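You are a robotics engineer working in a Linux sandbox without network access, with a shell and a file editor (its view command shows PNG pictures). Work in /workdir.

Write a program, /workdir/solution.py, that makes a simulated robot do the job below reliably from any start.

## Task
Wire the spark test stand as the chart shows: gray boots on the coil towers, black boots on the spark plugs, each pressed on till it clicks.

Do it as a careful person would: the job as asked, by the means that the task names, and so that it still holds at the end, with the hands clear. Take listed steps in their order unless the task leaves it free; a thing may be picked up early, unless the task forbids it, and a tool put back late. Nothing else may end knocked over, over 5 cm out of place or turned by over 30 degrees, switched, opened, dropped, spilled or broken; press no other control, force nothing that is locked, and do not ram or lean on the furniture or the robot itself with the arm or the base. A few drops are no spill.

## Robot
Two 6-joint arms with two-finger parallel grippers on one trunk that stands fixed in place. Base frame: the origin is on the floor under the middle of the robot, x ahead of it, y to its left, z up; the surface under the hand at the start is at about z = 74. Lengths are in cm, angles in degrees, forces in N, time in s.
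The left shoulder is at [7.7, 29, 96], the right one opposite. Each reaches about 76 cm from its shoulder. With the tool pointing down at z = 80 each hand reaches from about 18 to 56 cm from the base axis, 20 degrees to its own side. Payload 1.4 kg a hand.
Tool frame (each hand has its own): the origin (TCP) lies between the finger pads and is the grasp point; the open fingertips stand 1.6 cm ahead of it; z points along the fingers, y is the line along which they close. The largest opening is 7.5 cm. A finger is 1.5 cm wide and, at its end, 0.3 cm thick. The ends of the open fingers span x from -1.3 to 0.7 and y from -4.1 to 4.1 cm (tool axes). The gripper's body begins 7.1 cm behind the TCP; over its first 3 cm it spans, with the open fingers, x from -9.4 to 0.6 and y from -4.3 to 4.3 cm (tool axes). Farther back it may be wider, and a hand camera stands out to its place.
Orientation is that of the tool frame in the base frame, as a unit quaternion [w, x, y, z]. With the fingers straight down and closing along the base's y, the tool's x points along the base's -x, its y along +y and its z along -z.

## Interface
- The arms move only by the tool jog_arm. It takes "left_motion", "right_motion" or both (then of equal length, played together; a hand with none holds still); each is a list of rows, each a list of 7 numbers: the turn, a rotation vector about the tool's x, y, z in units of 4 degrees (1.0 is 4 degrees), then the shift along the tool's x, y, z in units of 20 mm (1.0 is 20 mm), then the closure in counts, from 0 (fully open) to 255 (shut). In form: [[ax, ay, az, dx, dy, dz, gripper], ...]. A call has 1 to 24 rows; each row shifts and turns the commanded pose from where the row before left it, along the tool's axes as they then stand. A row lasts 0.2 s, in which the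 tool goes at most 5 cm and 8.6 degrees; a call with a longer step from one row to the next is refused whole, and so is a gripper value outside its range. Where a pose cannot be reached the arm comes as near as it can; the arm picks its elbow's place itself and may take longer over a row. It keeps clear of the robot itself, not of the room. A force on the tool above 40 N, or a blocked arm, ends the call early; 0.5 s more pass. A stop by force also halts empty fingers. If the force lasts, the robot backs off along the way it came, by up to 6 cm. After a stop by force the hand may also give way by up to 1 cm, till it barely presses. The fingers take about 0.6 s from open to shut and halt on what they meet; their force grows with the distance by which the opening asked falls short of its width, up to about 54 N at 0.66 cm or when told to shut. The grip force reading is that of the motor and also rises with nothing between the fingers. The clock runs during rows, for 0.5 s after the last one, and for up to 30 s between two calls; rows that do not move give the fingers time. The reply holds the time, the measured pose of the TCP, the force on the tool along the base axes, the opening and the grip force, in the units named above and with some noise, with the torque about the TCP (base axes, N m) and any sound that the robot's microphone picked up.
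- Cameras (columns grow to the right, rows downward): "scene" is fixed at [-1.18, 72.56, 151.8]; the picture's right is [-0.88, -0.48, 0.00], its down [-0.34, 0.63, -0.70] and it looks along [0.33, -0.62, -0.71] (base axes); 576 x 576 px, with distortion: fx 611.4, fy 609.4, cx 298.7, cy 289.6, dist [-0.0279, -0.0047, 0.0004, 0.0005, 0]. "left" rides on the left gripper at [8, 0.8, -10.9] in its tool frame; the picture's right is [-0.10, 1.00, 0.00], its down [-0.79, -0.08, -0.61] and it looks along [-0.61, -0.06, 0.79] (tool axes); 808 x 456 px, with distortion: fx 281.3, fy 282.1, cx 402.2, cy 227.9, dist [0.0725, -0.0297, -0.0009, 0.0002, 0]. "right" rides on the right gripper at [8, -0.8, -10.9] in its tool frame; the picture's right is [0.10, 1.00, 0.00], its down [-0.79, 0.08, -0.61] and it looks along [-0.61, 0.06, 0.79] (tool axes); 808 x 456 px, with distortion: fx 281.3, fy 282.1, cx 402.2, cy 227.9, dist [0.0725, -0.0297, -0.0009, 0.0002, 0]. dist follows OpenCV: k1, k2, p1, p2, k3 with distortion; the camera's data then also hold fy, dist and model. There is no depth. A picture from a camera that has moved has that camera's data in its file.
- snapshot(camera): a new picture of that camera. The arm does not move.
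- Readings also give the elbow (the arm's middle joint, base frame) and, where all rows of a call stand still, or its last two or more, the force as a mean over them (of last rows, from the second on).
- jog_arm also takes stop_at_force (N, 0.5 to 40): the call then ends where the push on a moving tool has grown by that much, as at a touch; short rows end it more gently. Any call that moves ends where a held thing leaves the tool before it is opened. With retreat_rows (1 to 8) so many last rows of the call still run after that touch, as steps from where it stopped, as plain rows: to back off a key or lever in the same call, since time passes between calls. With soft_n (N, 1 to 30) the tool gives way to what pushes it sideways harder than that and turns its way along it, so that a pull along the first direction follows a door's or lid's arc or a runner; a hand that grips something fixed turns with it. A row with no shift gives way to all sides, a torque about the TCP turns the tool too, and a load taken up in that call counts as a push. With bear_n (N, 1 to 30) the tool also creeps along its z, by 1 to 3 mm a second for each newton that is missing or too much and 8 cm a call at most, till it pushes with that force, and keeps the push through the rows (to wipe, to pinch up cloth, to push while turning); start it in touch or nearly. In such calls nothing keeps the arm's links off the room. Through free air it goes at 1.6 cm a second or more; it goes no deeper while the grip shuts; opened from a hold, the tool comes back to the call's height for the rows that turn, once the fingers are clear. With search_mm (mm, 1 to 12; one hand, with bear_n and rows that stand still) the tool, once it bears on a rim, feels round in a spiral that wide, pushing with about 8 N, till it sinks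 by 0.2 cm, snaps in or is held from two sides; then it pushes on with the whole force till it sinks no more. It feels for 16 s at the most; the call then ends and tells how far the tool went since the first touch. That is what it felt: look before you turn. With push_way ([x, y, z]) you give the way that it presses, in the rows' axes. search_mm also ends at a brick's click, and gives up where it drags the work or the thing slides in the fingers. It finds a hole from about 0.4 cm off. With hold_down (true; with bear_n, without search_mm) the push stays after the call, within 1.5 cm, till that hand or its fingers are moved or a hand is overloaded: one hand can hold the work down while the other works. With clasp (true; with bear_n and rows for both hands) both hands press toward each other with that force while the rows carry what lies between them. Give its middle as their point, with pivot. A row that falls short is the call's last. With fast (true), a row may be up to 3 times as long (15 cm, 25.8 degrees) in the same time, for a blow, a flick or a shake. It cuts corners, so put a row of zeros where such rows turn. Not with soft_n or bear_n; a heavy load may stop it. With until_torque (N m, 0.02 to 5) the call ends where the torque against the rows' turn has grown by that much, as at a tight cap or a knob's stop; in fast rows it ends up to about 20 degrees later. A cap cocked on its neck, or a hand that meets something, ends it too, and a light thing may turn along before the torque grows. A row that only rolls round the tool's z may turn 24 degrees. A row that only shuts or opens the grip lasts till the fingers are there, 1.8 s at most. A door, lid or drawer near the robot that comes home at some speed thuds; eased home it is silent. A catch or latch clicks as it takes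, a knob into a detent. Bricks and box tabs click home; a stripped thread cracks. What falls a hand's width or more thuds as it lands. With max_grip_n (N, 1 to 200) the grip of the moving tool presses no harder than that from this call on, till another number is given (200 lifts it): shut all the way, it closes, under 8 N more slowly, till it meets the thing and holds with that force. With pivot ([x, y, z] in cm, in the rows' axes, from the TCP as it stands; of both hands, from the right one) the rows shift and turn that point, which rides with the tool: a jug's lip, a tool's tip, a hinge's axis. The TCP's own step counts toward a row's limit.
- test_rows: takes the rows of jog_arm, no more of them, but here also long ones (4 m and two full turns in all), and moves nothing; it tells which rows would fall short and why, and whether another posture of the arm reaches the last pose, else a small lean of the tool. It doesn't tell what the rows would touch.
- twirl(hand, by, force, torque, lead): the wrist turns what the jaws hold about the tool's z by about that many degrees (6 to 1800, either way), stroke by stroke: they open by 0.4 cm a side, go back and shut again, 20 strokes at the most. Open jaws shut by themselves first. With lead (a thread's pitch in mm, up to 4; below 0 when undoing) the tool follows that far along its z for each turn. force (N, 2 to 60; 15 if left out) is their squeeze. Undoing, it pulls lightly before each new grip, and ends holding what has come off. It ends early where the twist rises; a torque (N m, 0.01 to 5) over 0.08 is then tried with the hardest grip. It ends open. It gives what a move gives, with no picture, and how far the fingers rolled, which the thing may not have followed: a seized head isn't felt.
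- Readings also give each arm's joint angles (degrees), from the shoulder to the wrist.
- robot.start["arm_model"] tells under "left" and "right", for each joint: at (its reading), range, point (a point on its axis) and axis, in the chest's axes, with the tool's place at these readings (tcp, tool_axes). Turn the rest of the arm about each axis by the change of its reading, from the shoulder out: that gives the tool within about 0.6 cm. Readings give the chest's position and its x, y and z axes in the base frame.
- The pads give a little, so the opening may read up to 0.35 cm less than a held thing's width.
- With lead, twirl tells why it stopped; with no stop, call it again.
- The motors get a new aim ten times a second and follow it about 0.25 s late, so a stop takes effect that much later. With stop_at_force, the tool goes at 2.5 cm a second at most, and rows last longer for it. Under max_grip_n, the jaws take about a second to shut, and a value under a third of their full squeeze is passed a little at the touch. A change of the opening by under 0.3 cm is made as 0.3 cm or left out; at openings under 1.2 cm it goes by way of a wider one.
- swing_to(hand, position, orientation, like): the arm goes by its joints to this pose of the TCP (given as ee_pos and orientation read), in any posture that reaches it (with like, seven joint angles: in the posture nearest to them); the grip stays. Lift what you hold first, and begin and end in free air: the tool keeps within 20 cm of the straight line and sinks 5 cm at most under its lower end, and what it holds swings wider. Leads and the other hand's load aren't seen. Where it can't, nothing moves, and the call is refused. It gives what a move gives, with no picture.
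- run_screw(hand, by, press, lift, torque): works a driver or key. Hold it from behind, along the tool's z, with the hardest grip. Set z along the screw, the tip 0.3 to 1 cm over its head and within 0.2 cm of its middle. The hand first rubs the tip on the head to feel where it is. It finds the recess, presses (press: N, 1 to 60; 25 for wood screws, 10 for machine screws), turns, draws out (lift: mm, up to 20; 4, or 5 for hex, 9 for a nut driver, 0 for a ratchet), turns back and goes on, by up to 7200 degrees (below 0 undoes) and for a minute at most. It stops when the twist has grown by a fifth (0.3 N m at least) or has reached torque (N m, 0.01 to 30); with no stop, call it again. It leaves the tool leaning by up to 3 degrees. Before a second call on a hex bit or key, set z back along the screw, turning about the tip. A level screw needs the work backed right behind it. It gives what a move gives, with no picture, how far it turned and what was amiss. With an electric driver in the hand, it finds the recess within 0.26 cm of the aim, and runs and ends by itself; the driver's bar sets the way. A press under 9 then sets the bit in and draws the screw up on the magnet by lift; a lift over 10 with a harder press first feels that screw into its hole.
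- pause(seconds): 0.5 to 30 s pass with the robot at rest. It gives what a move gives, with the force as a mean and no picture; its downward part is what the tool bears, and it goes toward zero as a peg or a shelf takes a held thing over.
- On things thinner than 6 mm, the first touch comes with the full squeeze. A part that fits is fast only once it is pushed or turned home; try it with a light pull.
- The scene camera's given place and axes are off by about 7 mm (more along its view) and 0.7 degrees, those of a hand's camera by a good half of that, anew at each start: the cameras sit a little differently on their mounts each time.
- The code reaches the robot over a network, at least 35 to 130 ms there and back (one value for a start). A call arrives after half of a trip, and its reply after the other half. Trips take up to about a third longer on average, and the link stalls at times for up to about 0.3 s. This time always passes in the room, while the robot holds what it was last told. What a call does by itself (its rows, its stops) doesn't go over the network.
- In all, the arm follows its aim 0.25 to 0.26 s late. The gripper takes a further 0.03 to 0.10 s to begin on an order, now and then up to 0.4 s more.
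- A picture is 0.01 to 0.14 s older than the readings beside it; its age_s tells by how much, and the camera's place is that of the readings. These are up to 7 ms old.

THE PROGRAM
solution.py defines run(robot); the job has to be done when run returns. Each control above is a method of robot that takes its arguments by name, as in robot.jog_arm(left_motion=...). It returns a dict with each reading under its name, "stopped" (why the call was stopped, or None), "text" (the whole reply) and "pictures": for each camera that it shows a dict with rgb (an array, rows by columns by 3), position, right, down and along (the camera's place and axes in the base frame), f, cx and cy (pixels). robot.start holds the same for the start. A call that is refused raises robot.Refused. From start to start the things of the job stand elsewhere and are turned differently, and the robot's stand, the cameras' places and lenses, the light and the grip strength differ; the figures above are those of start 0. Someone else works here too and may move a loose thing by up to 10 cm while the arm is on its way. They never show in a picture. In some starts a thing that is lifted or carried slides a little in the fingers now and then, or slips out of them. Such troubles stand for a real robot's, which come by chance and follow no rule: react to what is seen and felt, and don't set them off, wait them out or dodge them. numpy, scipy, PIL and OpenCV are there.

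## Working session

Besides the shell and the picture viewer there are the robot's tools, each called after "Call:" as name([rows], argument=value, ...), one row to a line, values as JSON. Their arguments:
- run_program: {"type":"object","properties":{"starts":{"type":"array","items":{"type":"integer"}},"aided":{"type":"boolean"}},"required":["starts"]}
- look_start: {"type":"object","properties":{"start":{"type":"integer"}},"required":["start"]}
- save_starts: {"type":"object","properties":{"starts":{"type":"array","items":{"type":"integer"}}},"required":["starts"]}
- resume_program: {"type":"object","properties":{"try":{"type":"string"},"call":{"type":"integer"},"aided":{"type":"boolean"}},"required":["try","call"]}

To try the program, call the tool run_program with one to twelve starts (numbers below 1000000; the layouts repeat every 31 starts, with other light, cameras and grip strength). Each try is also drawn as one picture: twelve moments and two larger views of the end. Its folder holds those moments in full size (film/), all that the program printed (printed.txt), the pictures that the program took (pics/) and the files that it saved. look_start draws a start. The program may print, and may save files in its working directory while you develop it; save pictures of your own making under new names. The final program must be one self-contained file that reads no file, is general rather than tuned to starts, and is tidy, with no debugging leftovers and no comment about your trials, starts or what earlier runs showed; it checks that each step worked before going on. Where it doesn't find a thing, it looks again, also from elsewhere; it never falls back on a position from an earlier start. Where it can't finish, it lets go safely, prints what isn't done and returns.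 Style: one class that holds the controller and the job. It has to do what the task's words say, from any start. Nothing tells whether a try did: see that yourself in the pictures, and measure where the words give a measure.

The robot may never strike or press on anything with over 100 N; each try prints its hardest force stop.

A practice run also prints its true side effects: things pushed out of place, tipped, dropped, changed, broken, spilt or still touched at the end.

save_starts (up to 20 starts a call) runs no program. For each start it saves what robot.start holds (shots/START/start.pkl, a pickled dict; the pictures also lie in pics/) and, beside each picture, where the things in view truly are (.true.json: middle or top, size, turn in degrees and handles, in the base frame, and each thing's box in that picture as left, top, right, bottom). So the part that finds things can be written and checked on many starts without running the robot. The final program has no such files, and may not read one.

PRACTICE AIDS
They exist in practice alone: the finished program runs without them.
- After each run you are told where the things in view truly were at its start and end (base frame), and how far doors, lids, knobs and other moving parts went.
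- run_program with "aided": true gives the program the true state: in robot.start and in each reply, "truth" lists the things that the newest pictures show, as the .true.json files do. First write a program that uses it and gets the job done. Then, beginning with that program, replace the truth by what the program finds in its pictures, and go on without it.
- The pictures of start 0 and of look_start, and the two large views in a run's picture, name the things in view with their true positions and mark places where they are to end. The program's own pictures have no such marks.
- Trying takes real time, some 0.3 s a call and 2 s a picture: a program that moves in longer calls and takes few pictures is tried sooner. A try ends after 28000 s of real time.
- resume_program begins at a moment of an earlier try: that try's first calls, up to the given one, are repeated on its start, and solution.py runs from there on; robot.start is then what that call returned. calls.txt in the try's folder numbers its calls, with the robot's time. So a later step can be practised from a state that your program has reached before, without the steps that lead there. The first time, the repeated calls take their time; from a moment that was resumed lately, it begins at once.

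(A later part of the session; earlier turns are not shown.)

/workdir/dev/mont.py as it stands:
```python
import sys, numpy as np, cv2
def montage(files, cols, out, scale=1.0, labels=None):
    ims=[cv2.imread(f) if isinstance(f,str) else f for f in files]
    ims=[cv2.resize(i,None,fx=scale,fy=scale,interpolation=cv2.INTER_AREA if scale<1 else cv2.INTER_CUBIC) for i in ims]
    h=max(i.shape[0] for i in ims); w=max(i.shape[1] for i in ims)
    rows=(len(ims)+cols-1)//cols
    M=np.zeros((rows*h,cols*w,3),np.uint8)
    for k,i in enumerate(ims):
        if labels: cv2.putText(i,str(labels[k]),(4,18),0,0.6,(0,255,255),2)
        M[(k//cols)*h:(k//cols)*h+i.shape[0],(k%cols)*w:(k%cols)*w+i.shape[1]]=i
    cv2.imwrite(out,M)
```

View /workdir/dev/m_scene0.png

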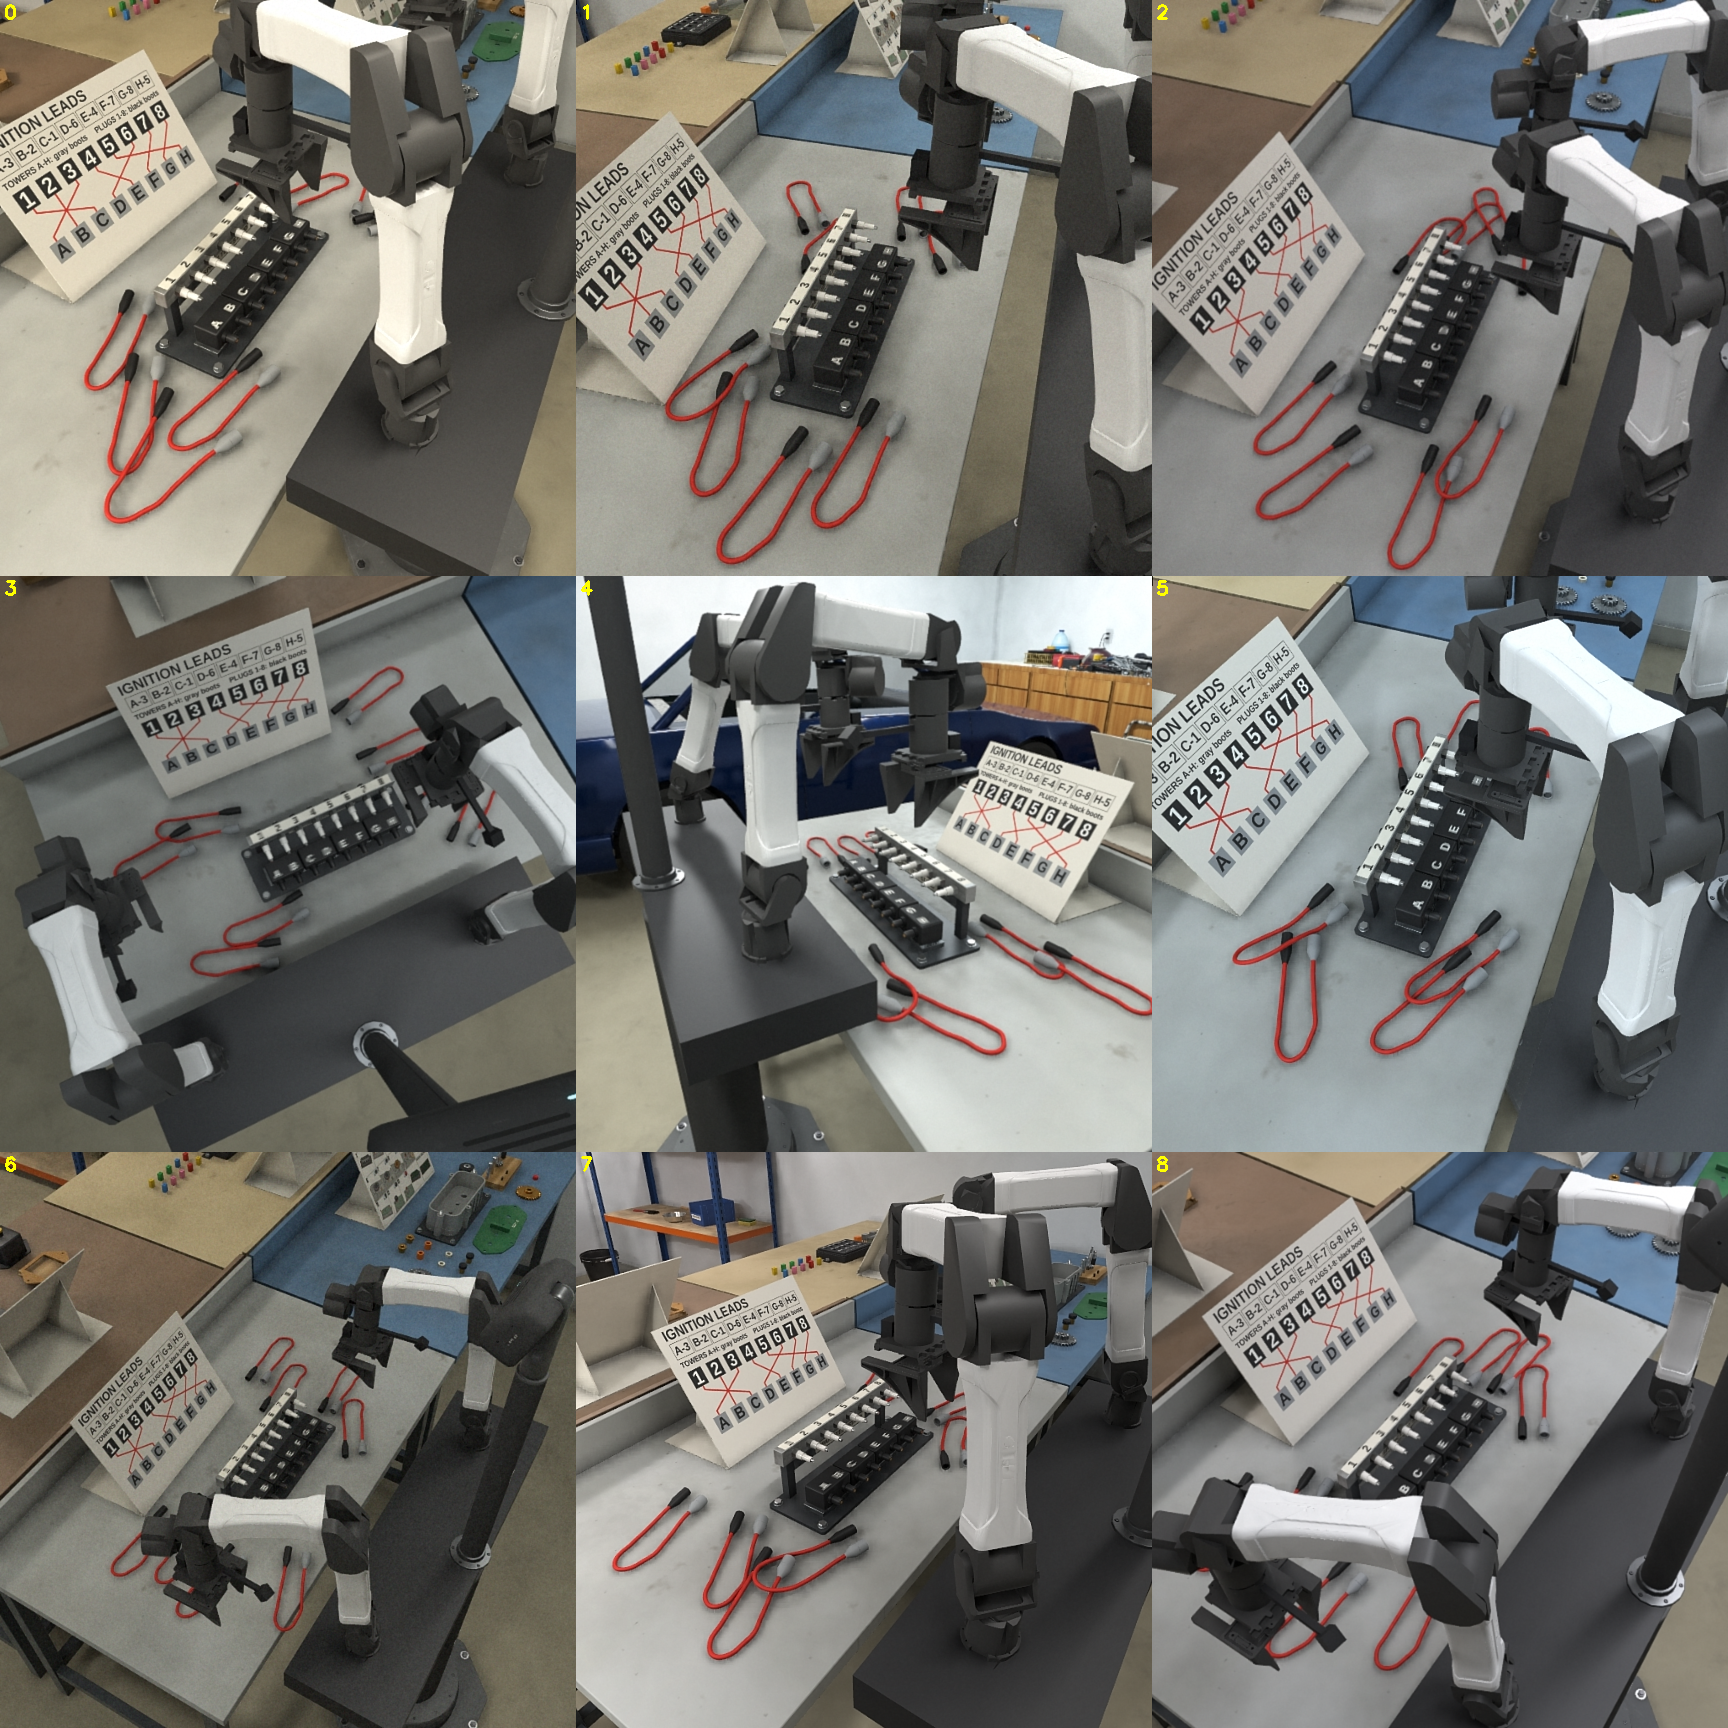

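View /workdir/dev/m_scene9.png

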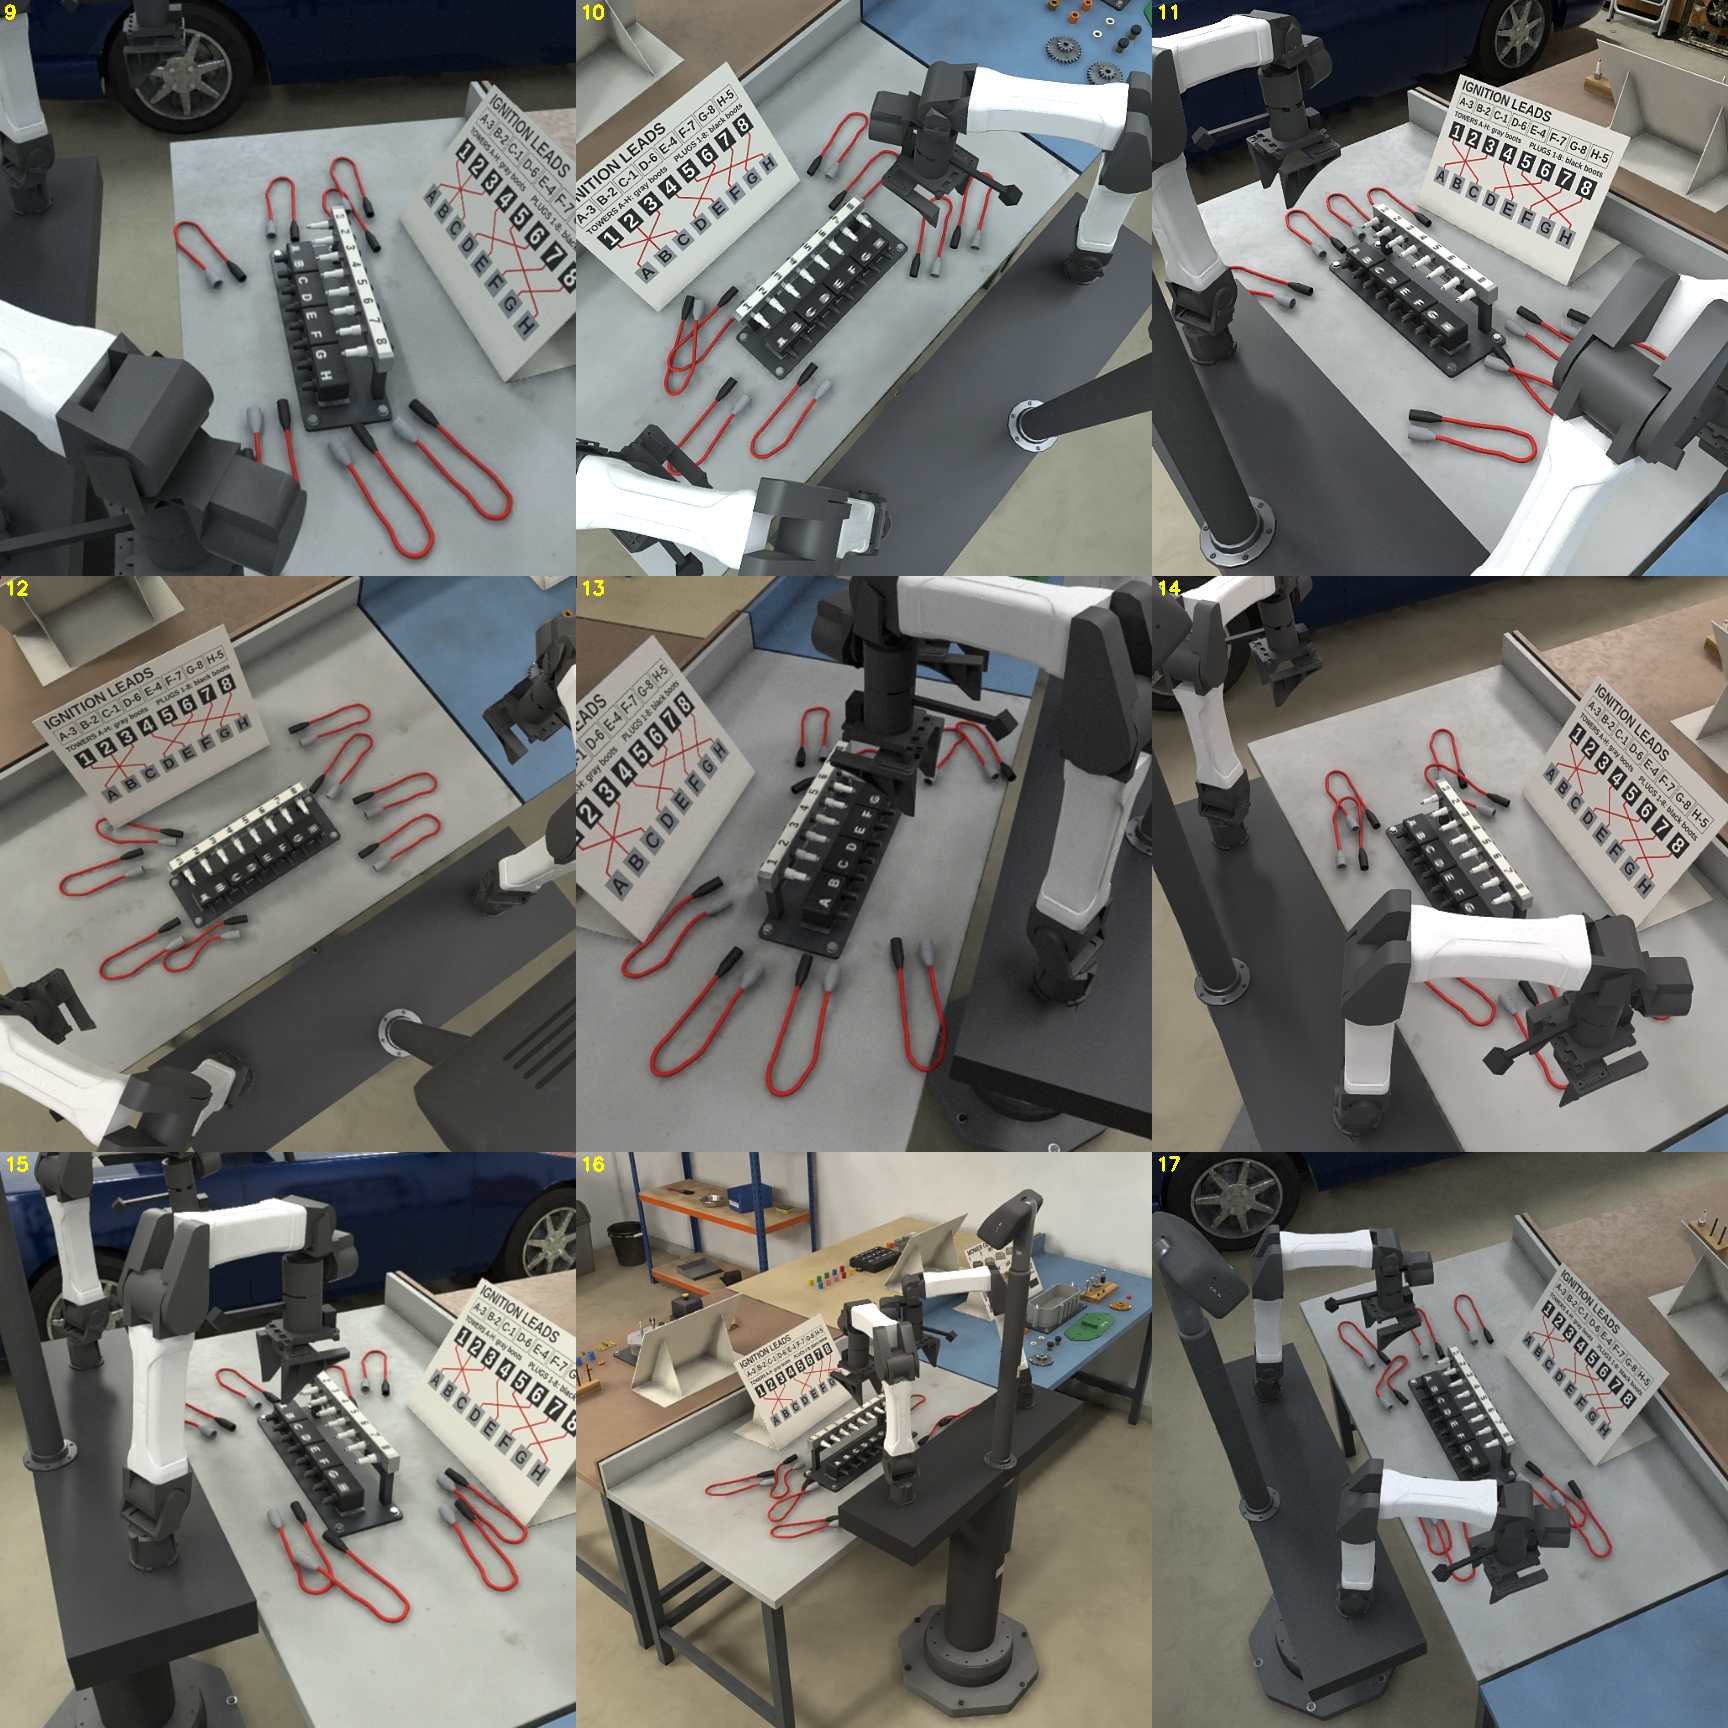

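View /workdir/dev/m_scene18.png

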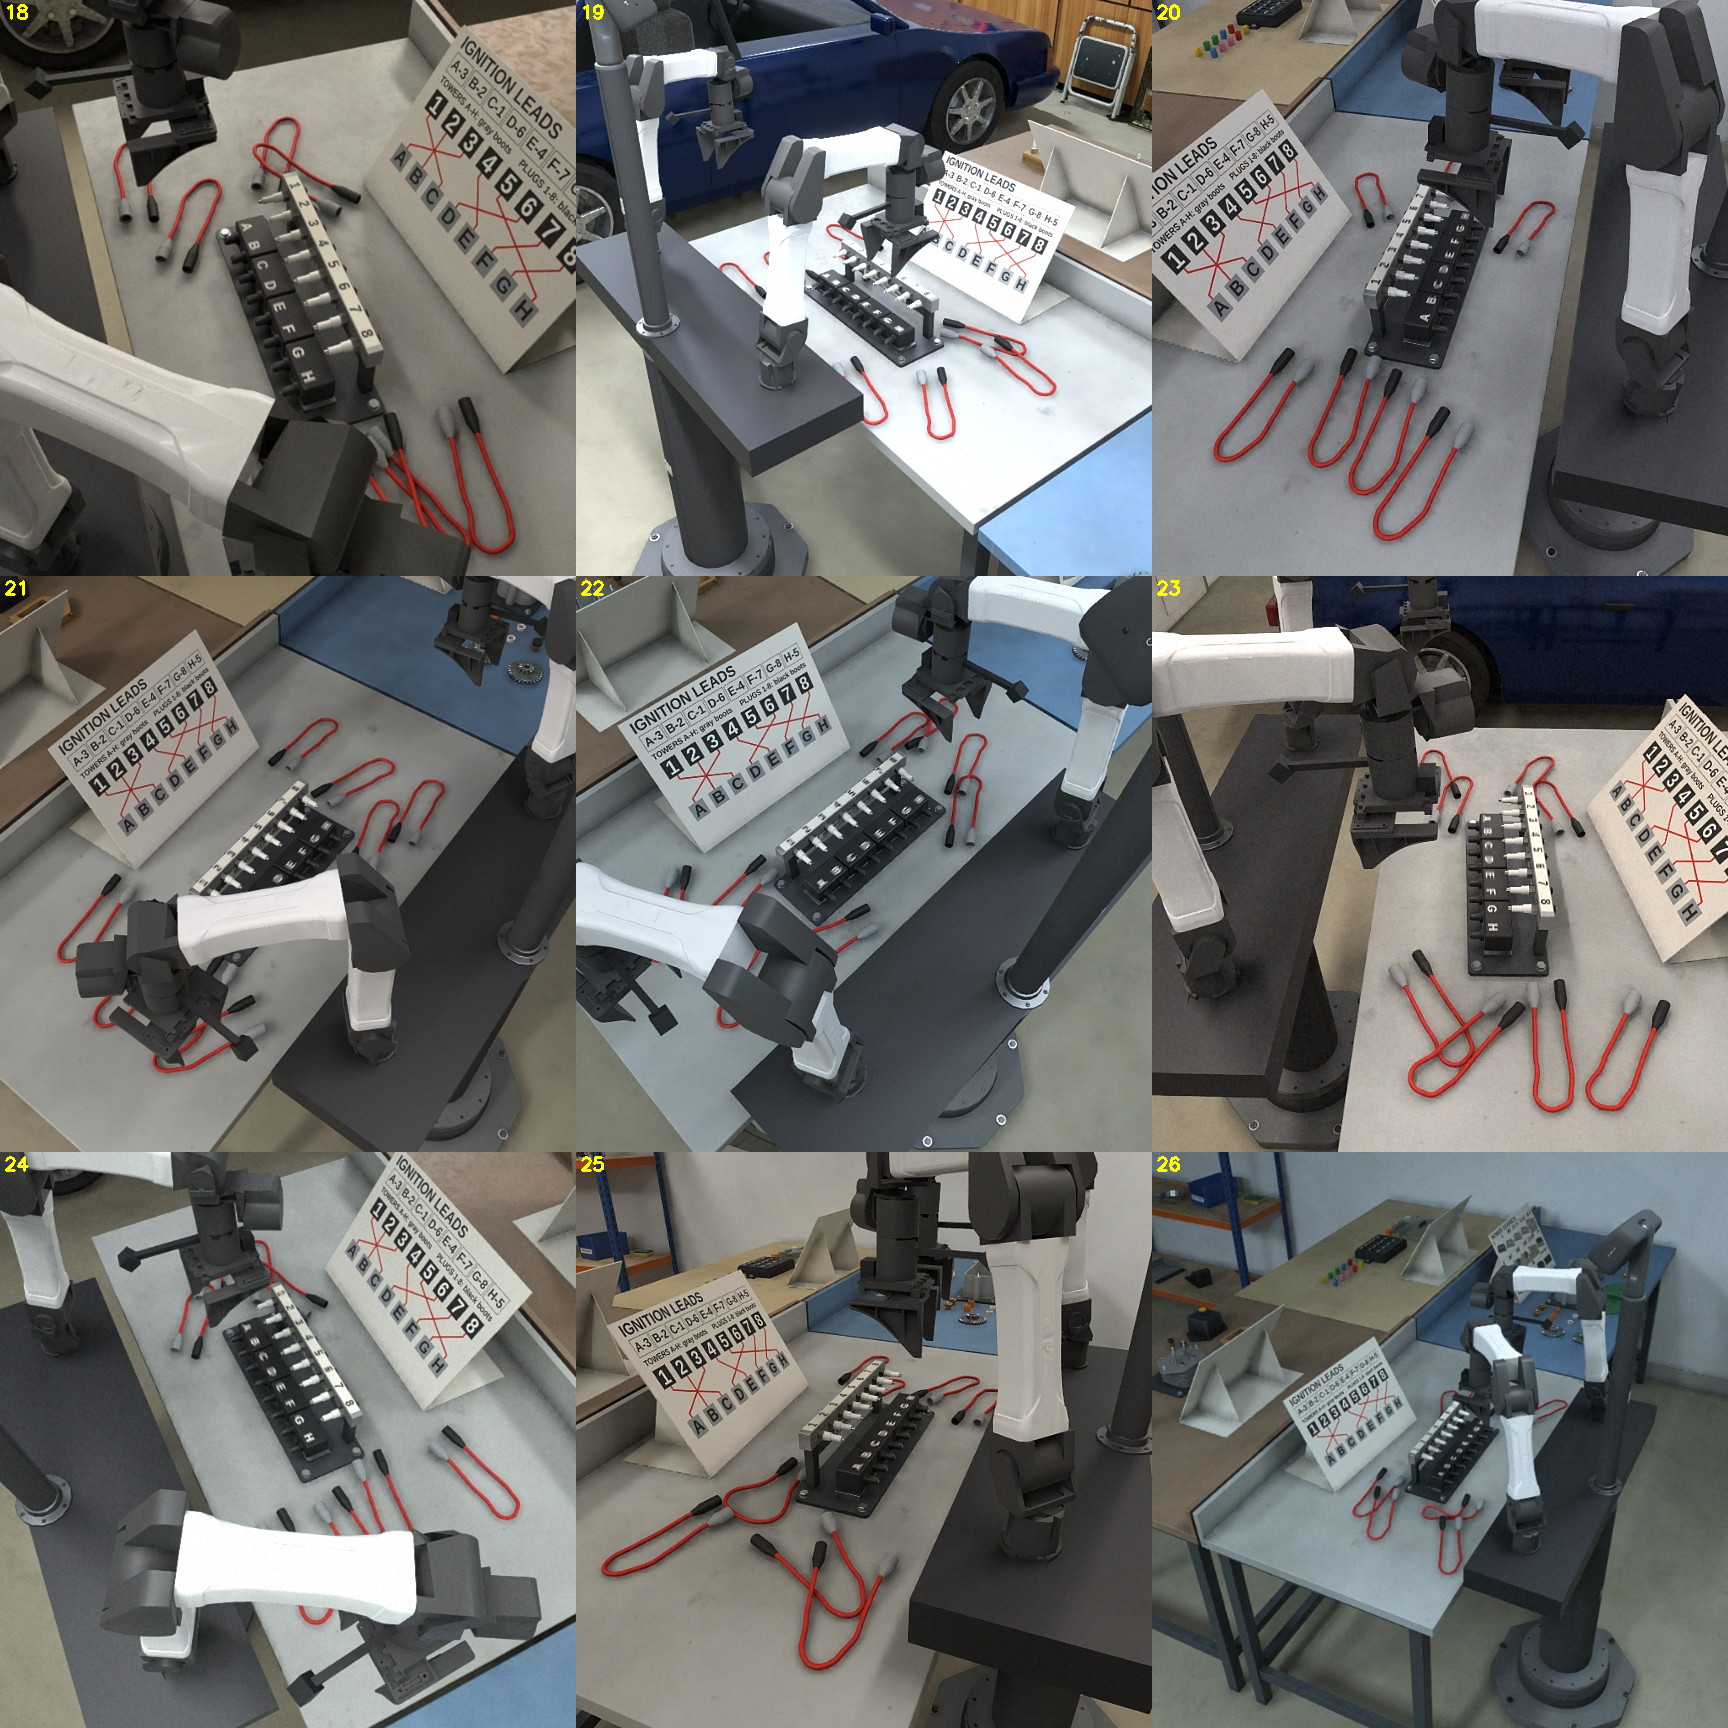

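View /workdir/dev/m_scene27.png

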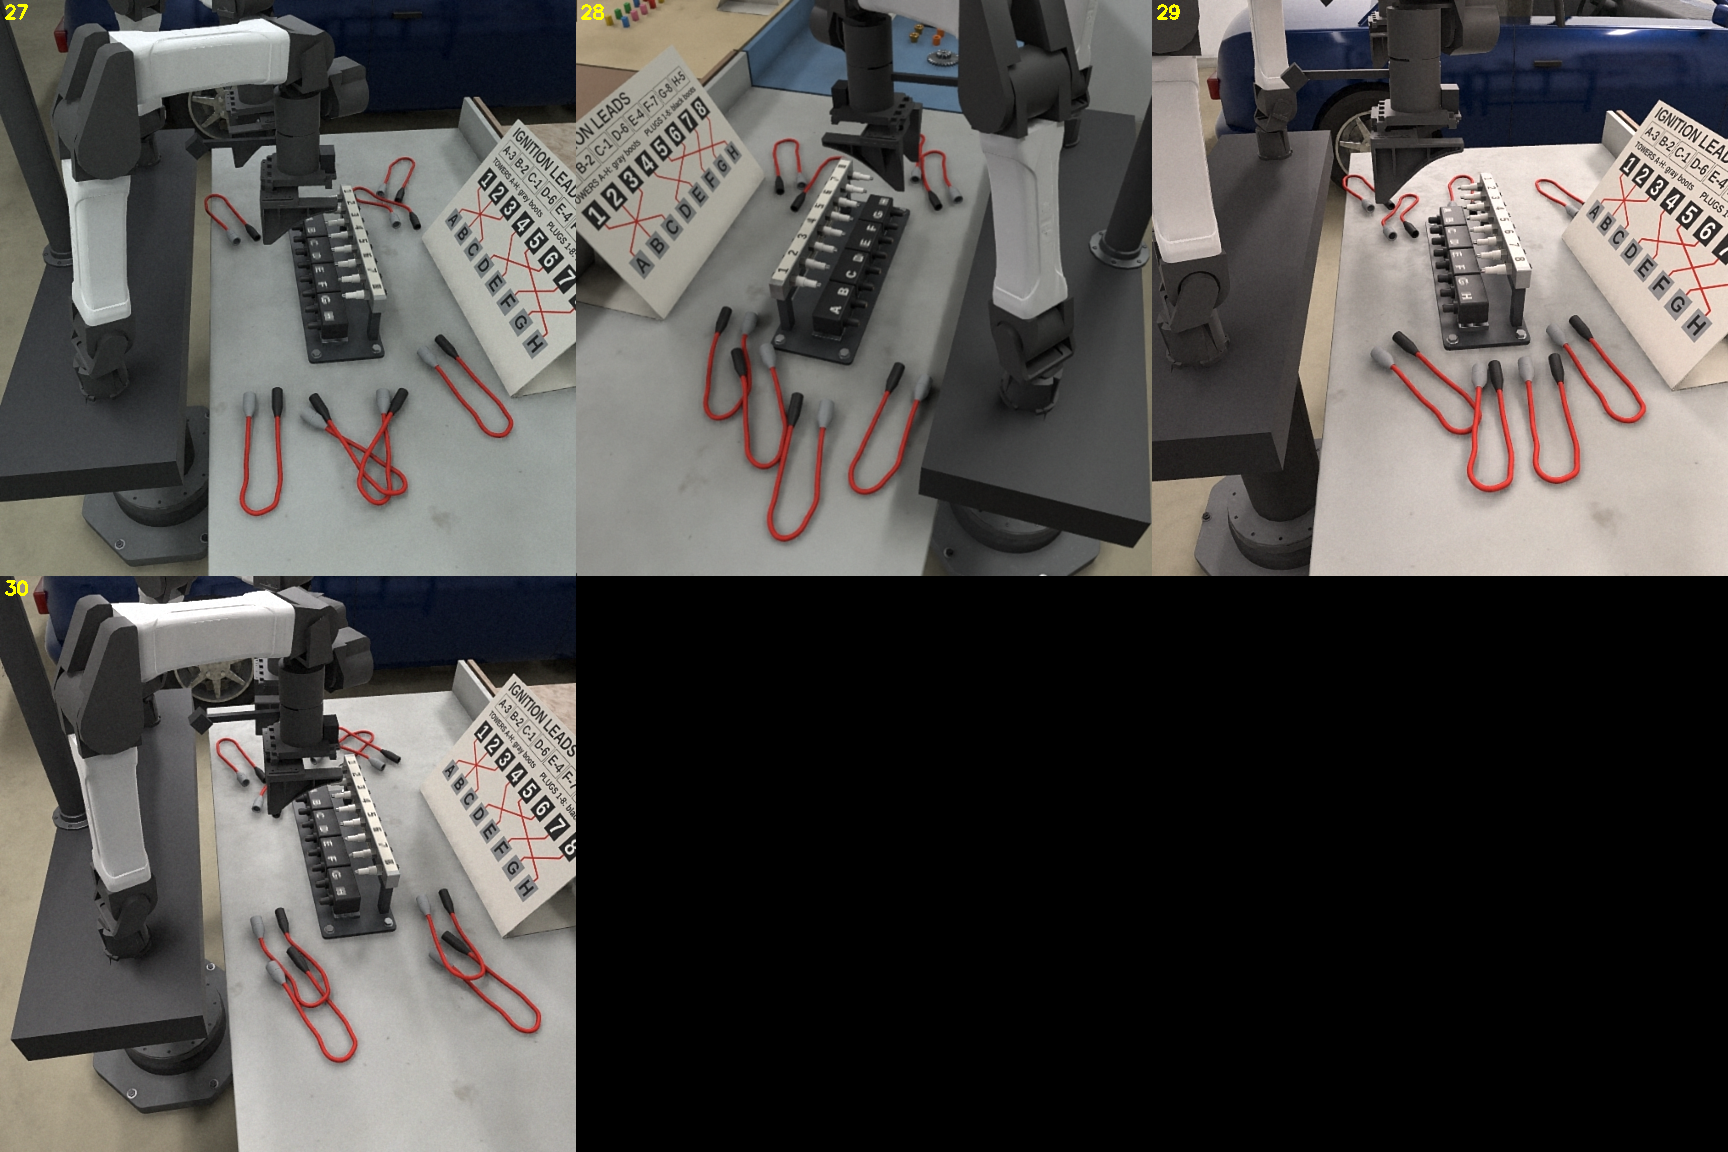

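```bash
cd /workdir && python3 -c "
import sys; sys.path.insert(0,'dev')
from mont import *
def crop(s,c,x0,y0,x1,y1): return cv2.imread(f'shots/{s}/pics/000_{c}.png')[y0:y1,x0:x1]
montage([crop(29,'scene',150,40,450,380),crop(23,'scene',150,120,450,460),crop(18,'scene',110,60,410,440),crop(25,'scene',170,50,470,390)],2,'dev/z.png',2.3)
"
```

```text
(no output)
```

View /workdir/dev/z.png

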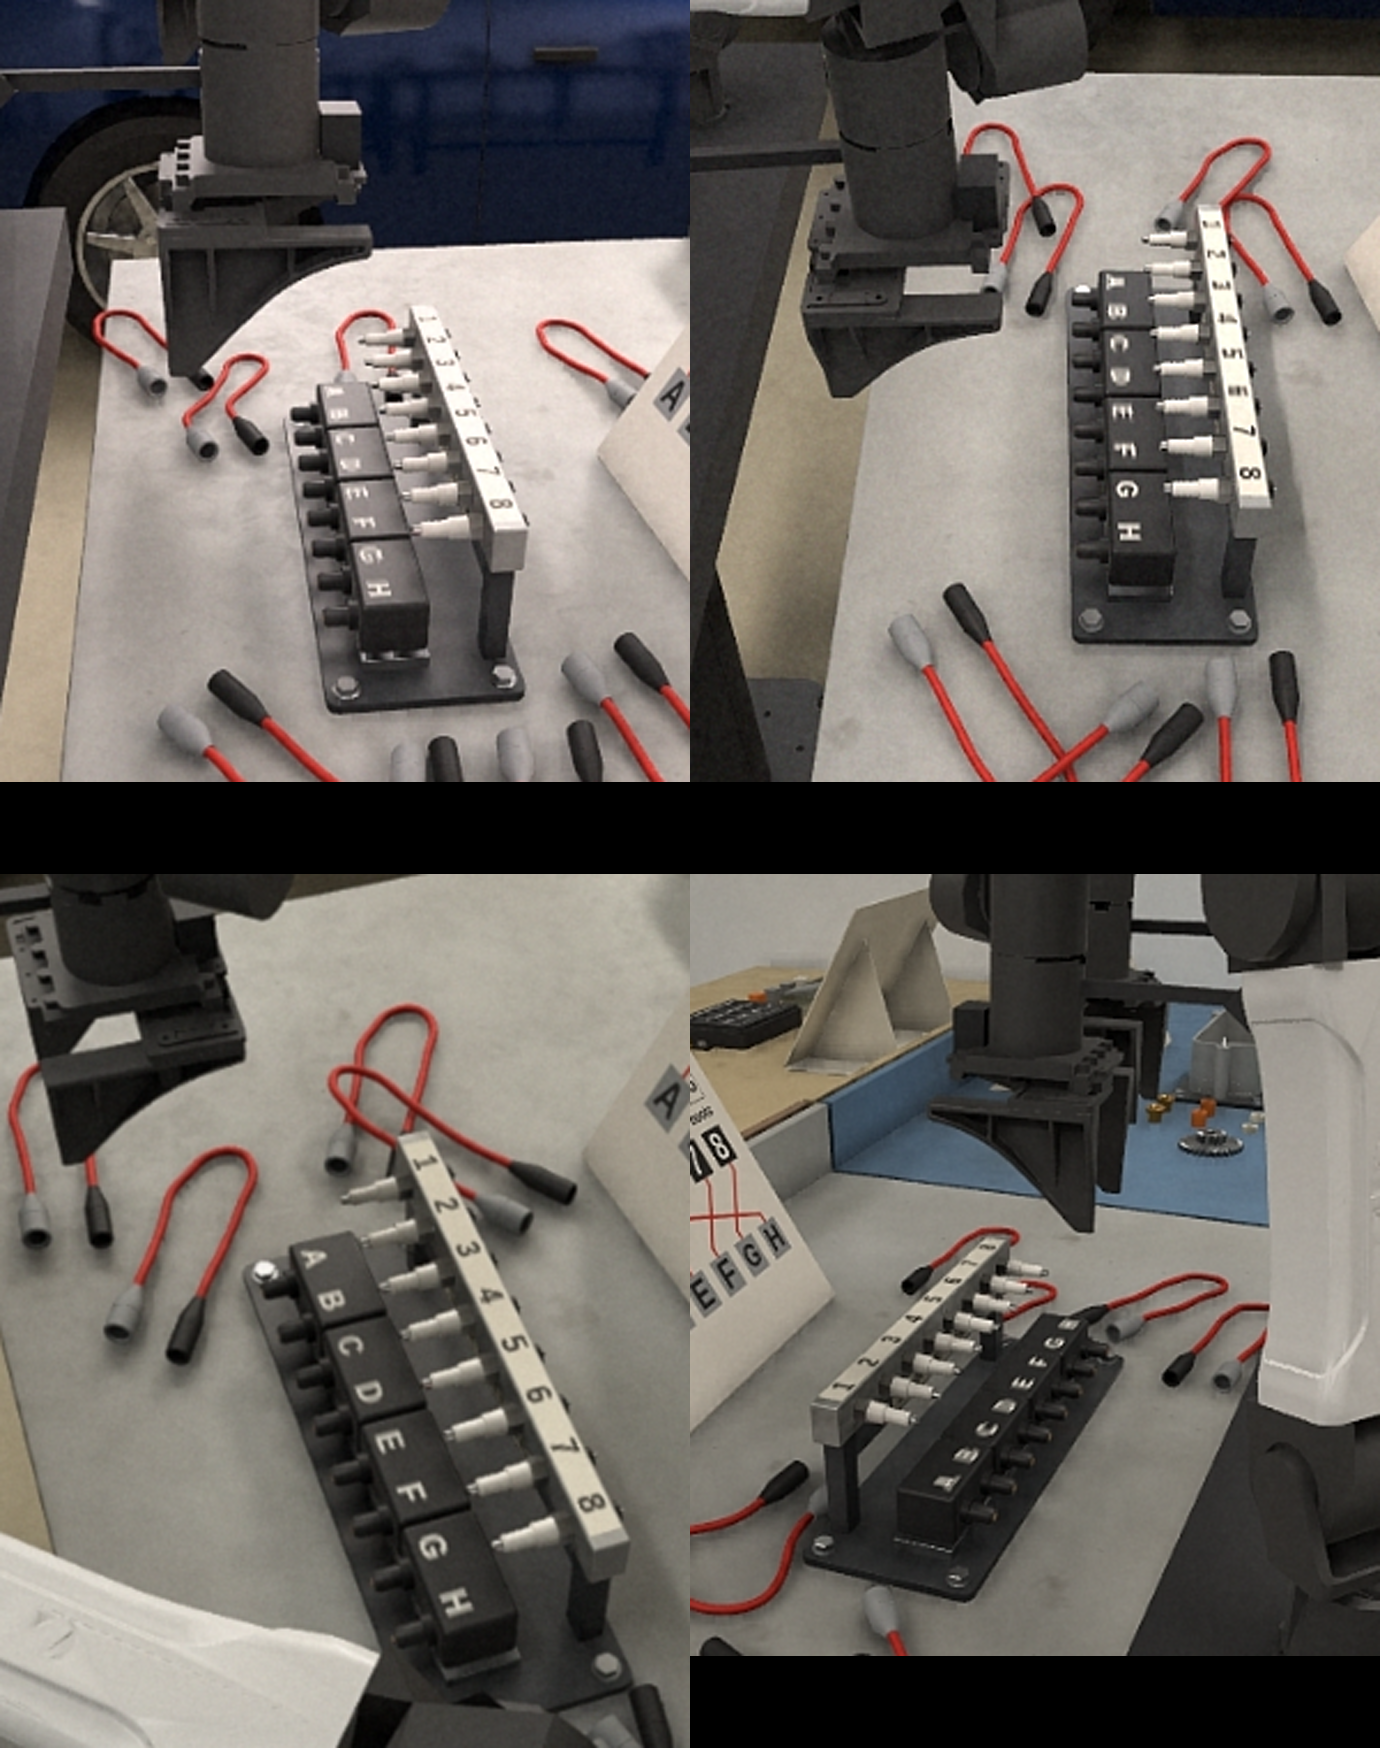

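```bash
cd /workdir && cat > dev/geo.py <<'EOF'
import numpy as np, cv2, pickle, json
from scipy.spatial.transform import Rotation as Rot
def load(s): return pickle.load(open(f'/workdir/shots/{s}/start.pkl','rb'))
def K(p): return np.array([[p['f'],0,p['cx']],[0,p.get('fy',p['f']),p['cy']],[0,0,1.]])
def RT(p):
    R=np.array([p['right'],p['down'],p['along']],float).T
    u,_,vt=np.linalg.svd(R); return u@vt,np.array(p['position'],float)
def rays(p,px):
    n=cv2.undistortPointsIter(np.array(px,float).reshape(-1,1,2),K(p),np.array(p.get('dist',np.zeros(5)),float),None,None,(3,50,1e-9)).reshape(-1,2)
    R,t=RT(p); return np.c_[n,np.ones(len(n))]@R.T
def onz(p,px,z):
    d=rays(p,px); t=np.array(p['position'],float)
    return t+d*((z-t[2])/d[:,2])[:,None]
def proj(p,X):
    R,t=RT(p); Xc=(np.array(X,float).reshape(-1,3)-t)@R
    return cv2.projectPoints(Xc,np.zeros(3),np.zeros(3),K(p),np.array(p.get('dist',np.zeros(5)),float))[0].reshape(-1,2)
EOF
python3 -c "
import sys; sys.path.insert(0,'dev')
from geo import *
p=load(1)['pictures']['scene']
print(onz(p,[(206,397),(269,408),(327,256)],75))
p=load(0)['pictures']['scene']
print(onz(p,[(166,343),(216,368),(321,233)],75))
for s in range(31):
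    d=load(s); p=d['pictures']
    print(s,d['left_ee_pos'],d['right_ee_pos'],[ (round(p[c]['f']),round(p[c]['cx']),round(p[c]['cy']),p[c]['rgb'].shape[:2]) for c in ('left','right')], p['left'].get('model'),p['left'].get('dist'), d['chest position'])
"
```

```text
[[ 51.52348032  12.82439881  75.        ]
 [ 41.85081251  12.15127533  75.        ]
 [ 42.75092608 -25.7765074   75.        ]]
[[47.84299636 27.27098044 75.        ]
 [37.87048679 27.61712631 75.        ]
 [38.24151459 -9.30006246 75.        ]]
0 [30.49, 13.52, 101.05] [26.73, -45.18, 100.7] [(281, 402, 228, (456, 808)), (281, 402, 228, (456, 808))] radial [ 0.0725 -0.0297 -0.0009  0.0002  0.    ] [0.01, 0.01, 96.01]
1 [27.27, 2.44, 101.03] [31.12, -24.22, 101.03] [(281, 402, 228, (456, 808)), (281, 402, 228, (456, 808))] radial [ 0.0725 -0.0297 -0.0009  0.0002  0.    ] [0.0, 0.0, 95.99]
2 [25.41, 9.92, 101.02] [30.14, -14.58, 101.04] [(281, 402, 228, (456, 808)), (281, 402, 228, (456, 808))] radial [ 0.0725 -0.0297 -0.0009  0.0002  0.    ] [0.01, 0.0, 96.0]
3 [30.91, 29.88, 101.02] [29.03, -26.79, 101.02] [(281, 402, 228, (456, 808)), (281, 402, 228, (456, 808))] radial [ 0.0725 -0.0297 -0.0009  0.0002  0.    ] [0.0, 0.01, 96.0]
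4 [27.2, 1.89, 100.99] [30.06, -25.6, 101.01] [(281, 402, 228, (456, 808)), (281, 402, 228, (456, 808))] radial [ 0.0725 -0.0297 -0.0009  0.0002  0.    ] [0.01, -0.0, 95.99]
5 [26.3, 7.25, 101.04] [28.65, -17.22, 100.99] [(281, 402, 228, (456, 808)), (281, 402, 228, (456, 808))] radial [ 0.0725 -0.0297 -0.0009  0.0002  0.    ] [-0.0, -0.01, 96.0]
6 [28.51, 42.54, 100.65] [30.95, -24.49, 101.02] [(281, 402, 228, (456, 808)), (281, 402, 228, (456, 808))] radial [ 0.0725 -0.0297 -0.0009  0.0002  0.    ] [-0.0, -0.01, 96.0]
7 [26.21, 7.8, 101.02] [30.09, -14.76, 101.02] [(281, 402, 228, (456, 808)), (281, 402, 228, (456, 808))] radial [ 0.0725 -0.0297 -0.0009  0.0002  0.    ] [0.01, -0.0, 96.0]
8 [29.13, 41.69, 100.86] [30.1, -25.52, 101.03] [(281, 402, 228, (456, 808)), (281, 402, 228, (456, 808))] radial [ 0.0725 -0.0297 -0.0009  0.0002  0.    ] [0.02, -0.0, 96.0]
9 [25.47, 47.14, 100.89] [26.58, -45.19, 100.84] [(281, 402, 228, (456, 808)), (281, 402, 228, (456, 808))] radial [ 0.0725 -0.0297 -0.0009  0.0002  0.    ] [-0.0, -0.01, 96.02]
10 [26.29, 46.25, 101.02] [29.67, -15.38, 101.03] [(281, 402, 228, (456, 808)), (281, 402, 228, (456, 808))] radial [ 0.0725 -0.0297 -0.0009  0.0002  0.    ] [0.0, -0.0, 95.99]
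11 [26.02, 40.39, 101.01] [39.98, -30.05, 88.39] [(281, 402, 228, (456, 808)), (281, 402, 228, (456, 808))] radial [ 0.0725 -0.0297 -0.0009  0.0002  0.    ] [0.0, -0.01, 95.99]
12 [26.49, 45.95, 101.05] [25.86, -46.7, 101.03] [(281, 402, 228, (456, 808)), (281, 402, 228, (456, 808))] radial [ 0.0725 -0.0297 -0.0009  0.0002  0.    ] [-0.02, -0.0, 96.0]
13 [28.41, 17.59, 101.01] [25.75, -9.39, 101.0] [(281, 402, 228, (456, 808)), (281, 402, 228, (456, 808))] radial [ 0.0725 -0.0297 -0.0009  0.0002  0.    ] [-0.03, 0.0, 95.99]
14 [23.26, 49.04, 100.99] [28.27, -42.84, 100.82] [(281, 402, 228, (456, 808)), (281, 402, 228, (456, 808))] radial [ 0.0725 -0.0297 -0.0009  0.0002  0.    ] [-0.01, 0.0, 96.0]
15 [28.97, 41.95, 100.99] [29.22, -16.23, 101.02] [(281, 402, 228, (456, 808)), (281, 402, 228, (456, 808))] radial [ 0.0725 -0.0297 -0.0009  0.0002  0.    ] [-0.0, -0.01, 95.99]
16 [29.2, 16.02, 101.01] [26.53, -6.56, 101.02] [(281, 402, 228, (456, 808)), (281, 402, 228, (456, 808))] radial [ 0.0725 -0.0297 -0.0009  0.0002  0.    ] [-0.01, -0.0, 96.0]
17 [31.92, 23.25, 101.01] [28.4, -42.68, 100.93] [(281, 402, 228, (456, 808)), (281, 402, 228, (456, 808))] radial [ 0.0725 -0.0297 -0.0009  0.0002  0.    ] [0.02, 0.01, 96.0]
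18 [25.62, 9.45, 101.02] [23.76, -48.62, 100.97] [(281, 402, 228, (456, 808)), (281, 402, 228, (456, 808))] radial [ 0.0725 -0.0297 -0.0009  0.0002  0.    ] [0.0, 0.01, 96.0]
19 [30.07, 39.41, 100.88] [32.59, -27.81, 101.02] [(281, 402, 228, (456, 808)), (281, 402, 228, (456, 808))] radial [ 0.0725 -0.0297 -0.0009  0.0002  0.    ] [0.01, -0.0, 95.99]
20 [30.37, 13.79, 101.02] [24.39, -12.47, 103.38] [(281, 402, 228, (456, 808)), (281, 402, 228, (456, 808))] radial [ 0.0725 -0.0297 -0.0009  0.0002  0.    ] [-0.01, -0.01, 95.99]
21 [23.64, 48.73, 100.94] [27.98, -43.13, 100.7] [(281, 402, 228, (456, 808)), (281, 402, 228, (456, 808))] radial [ 0.0725 -0.0297 -0.0009  0.0002  0.    ] [-0.02, 0.01, 96.0]
22 [29.04, 41.54, 101.02] [30.79, -24.78, 101.02] [(281, 402, 228, (456, 808)), (281, 402, 228, (456, 808))] radial [ 0.0725 -0.0297 -0.0009  0.0002  0.    ] [-0.01, 0.0, 96.01]
23 [27.74, 43.9, 101.04] [27.68, -18.63, 101.05] [(281, 402, 228, (456, 808)), (281, 402, 228, (456, 808))] radial [ 0.0725 -0.0297 -0.0009  0.0002  0.    ] [0.0, -0.01, 96.0]
24 [30.29, 13.98, 101.03] [27.24, -44.36, 100.93] [(281, 402, 228, (456, 808)), (281, 402, 228, (456, 808))] radial [ 0.0725 -0.0297 -0.0009  0.0002  0.    ] [-0.0, 0.02, 95.99]
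25 [26.17, 7.96, 101.01] [29.75, -15.14, 101.02] [(281, 402, 228, (456, 808)), (281, 402, 228, (456, 808))] radial [ 0.0725 -0.0297 -0.0009  0.0002  0.    ] [0.01, 0.0, 96.01]
26 [27.15, 2.88, 101.04] [32.9, -27.69, 101.0] [(281, 402, 228, (456, 808)), (281, 402, 228, (456, 808))] radial [ 0.0725 -0.0297 -0.0009  0.0002  0.    ] [-0.02, -0.01, 96.03]
27 [26.45, 7.02, 101.03] [30.14, -14.6, 101.03] [(281, 402, 228, (456, 808)), (281, 402, 228, (456, 808))] radial [ 0.0725 -0.0297 -0.0009  0.0002  0.    ] [0.01, -0.01, 96.01]
28 [26.26, 7.49, 101.05] [25.62, -46.87, 100.99] [(281, 402, 228, (456, 808)), (281, 402, 228, (456, 808))] radial [ 0.0725 -0.0297 -0.0009  0.0002  0.    ] [0.01, -0.01, 96.0]
29 [27.82, 43.74, 100.84] [28.38, -17.61, 101.0] [(281, 402, 228, (456, 808)), (281, 402, 228, (456, 808))] radial [ 0.0725 -0.0297 -0.0009  0.0002  0.    ] [-0.01, 0.01, 95.98]
30 [28.1, 2.56, 100.88] [28.8, -16.78, 101.04] [(281, 402, 228, (456, 808)), (281, 402, 228, (456, 808))] radial [ 0.0725 -0.0297 -0.0009  0.0002  0.    ] [0.01, -0.02, 96.01]
```

```bash
cd /workdir && cat > dev/base.py <<'EOF'
import numpy as np, cv2, pickle, os, time
from scipy.spatial.transform import Rotation as Rot
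DOWN=np.diag([-1.,1,-1])
def rotv(v): return Rot.from_rotvec(v).as_matrix()
def tool(yaw=0,pitch=0,roll=0):
    return rotv([0,0,np.radians(yaw)])@rotv([0,-np.radians(pitch),0])@rotv([np.radians(roll),0,0])@DOWN
def quat(q): return Rot.from_quat([q[1],q[2],q[3],q[0]]).as_matrix()
class Dev:
    def __init__(s,robot):
        s.r=robot; s.last=robot.start; s.n=0
        s.cmd={h:s.pose(h) for h in ('left','right')}
        s.grip={h:0 if s.last[h+'_finger_gap']>7 else 255 for h in ('left','right')}
    def pose(s,h): return np.array(s.last[h+'_ee_pos'],float),quat(s.last[h+'_orientation'])
    def rows(s,h,p,R,step=3.0,turn=7.0,grip=None):
        p0,R0=s.cmd[h]; p=np.array(p,float)
        w=Rot.from_matrix(R0.T@R).as_rotvec()
        n=int(max(1,np.ceil(np.linalg.norm(p-p0)/step),np.ceil(np.degrees(np.linalg.norm(w))/turn)))
        if grip is not None: s.grip[h]=grip
        out=[]
        for k in range(n):
            Rk=R0@rotv(w*k/n)
            out.append(list(np.degrees(w)/n/4)+list(Rk.T@(p-p0)/n/2)+[s.grip[h]])
        s.cmd[h]=(p,R)
        return [[float(v) for v in r] for r in out]
    def move(s,h,p,R,step=3.0,turn=7.0,grip=None,still=0,**kw):
        rows=s.rows(h,p,R,step,turn,grip)+[[0,0,0,0,0,0,s.grip[h]]]*still
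        for k in range(0,len(rows),24):
            t=time.time()
            s.last=s.r.jog_arm(**{h+'_motion':rows[k:k+24]},**kw)
            s.report(h)
        return s.last
    def report(s,h):
        p,R=s.pose(h); pc,Rc=s.cmd[h]
        extra=[l for l in s.last['text'].split('\n') if not l.startswith(('t:','left_','right_','chest'))]
        print(f"t={s.last['t']} {h} at",p,'err',np.round(p-pc,2),'rot',np.round(np.degrees(Rot.from_matrix(R@Rc.T).as_rotvec()),1),'F',s.last[h+'_force'],'gap',s.last[h+'_finger_gap'],s.last[h+'_gripper_force'],'q',s.last[h+'_joint angles'],s.last['stopped'],extra,list(s.last.get('pictures',{})))
    def shut(s,h,g,n=1,**kw):
        s.grip[h]=g
        s.last=s.r.jog_arm(**{h+'_motion':[[0,0,0,0,0,0,g]]*n},**kw); s.report(h)
    def snap(s,c,tag=''):
        r=s.r.snapshot(camera=c)
        pickle.dump(r,open(f'snap{s.n:03d}_{c}{tag}.pkl','wb')); s.n+=1
        return r
EOF
cat > dev/e1.py <<'EOF'
def run(robot):
    print(os.getcwd(), os.listdir('.'), os.path.exists('/workdir/dev'))
    d=Dev(robot)
    d.move('right',[28,-42,101],tool())
    print(d.last['text']); print(d.last.keys())
    for p,R in [([38,5,98],tool()),([38,-6,95],tool()),([34,-6,88],tool()),([34,2,84],tool()),([33,2,81],tool(0,15)),([45,2,92],tool(0,-15)),([40,14,88],tool(-45)),([44,18,86],tool(-80)),([36,0,84],tool(0,0))]:
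        d.move('left',p,R,still=2)
        r=d.snap('left')
    print(r['text']); print(r.keys())
    for g in (128,190,255):
        d.shut('left',g); d.snap('left')
    d.snap('scene')
    d.move('left',[30,30,98],tool(),grip=0)
    for p,R in [([38,-15,98],tool()),([34,-15,88],tool()),([34,-15,82],tool()),([40,-26,88],tool(45)),([45,-32,86],tool(80))]:
        d.move('right',p,R,still=2)
        r=d.snap('right')
    for g in (128,190,255):
        d.shut('right',g); d.snap('right')
EOF
cat dev/base.py dev/e1.py > solution.py
```

```text
(no output)
```

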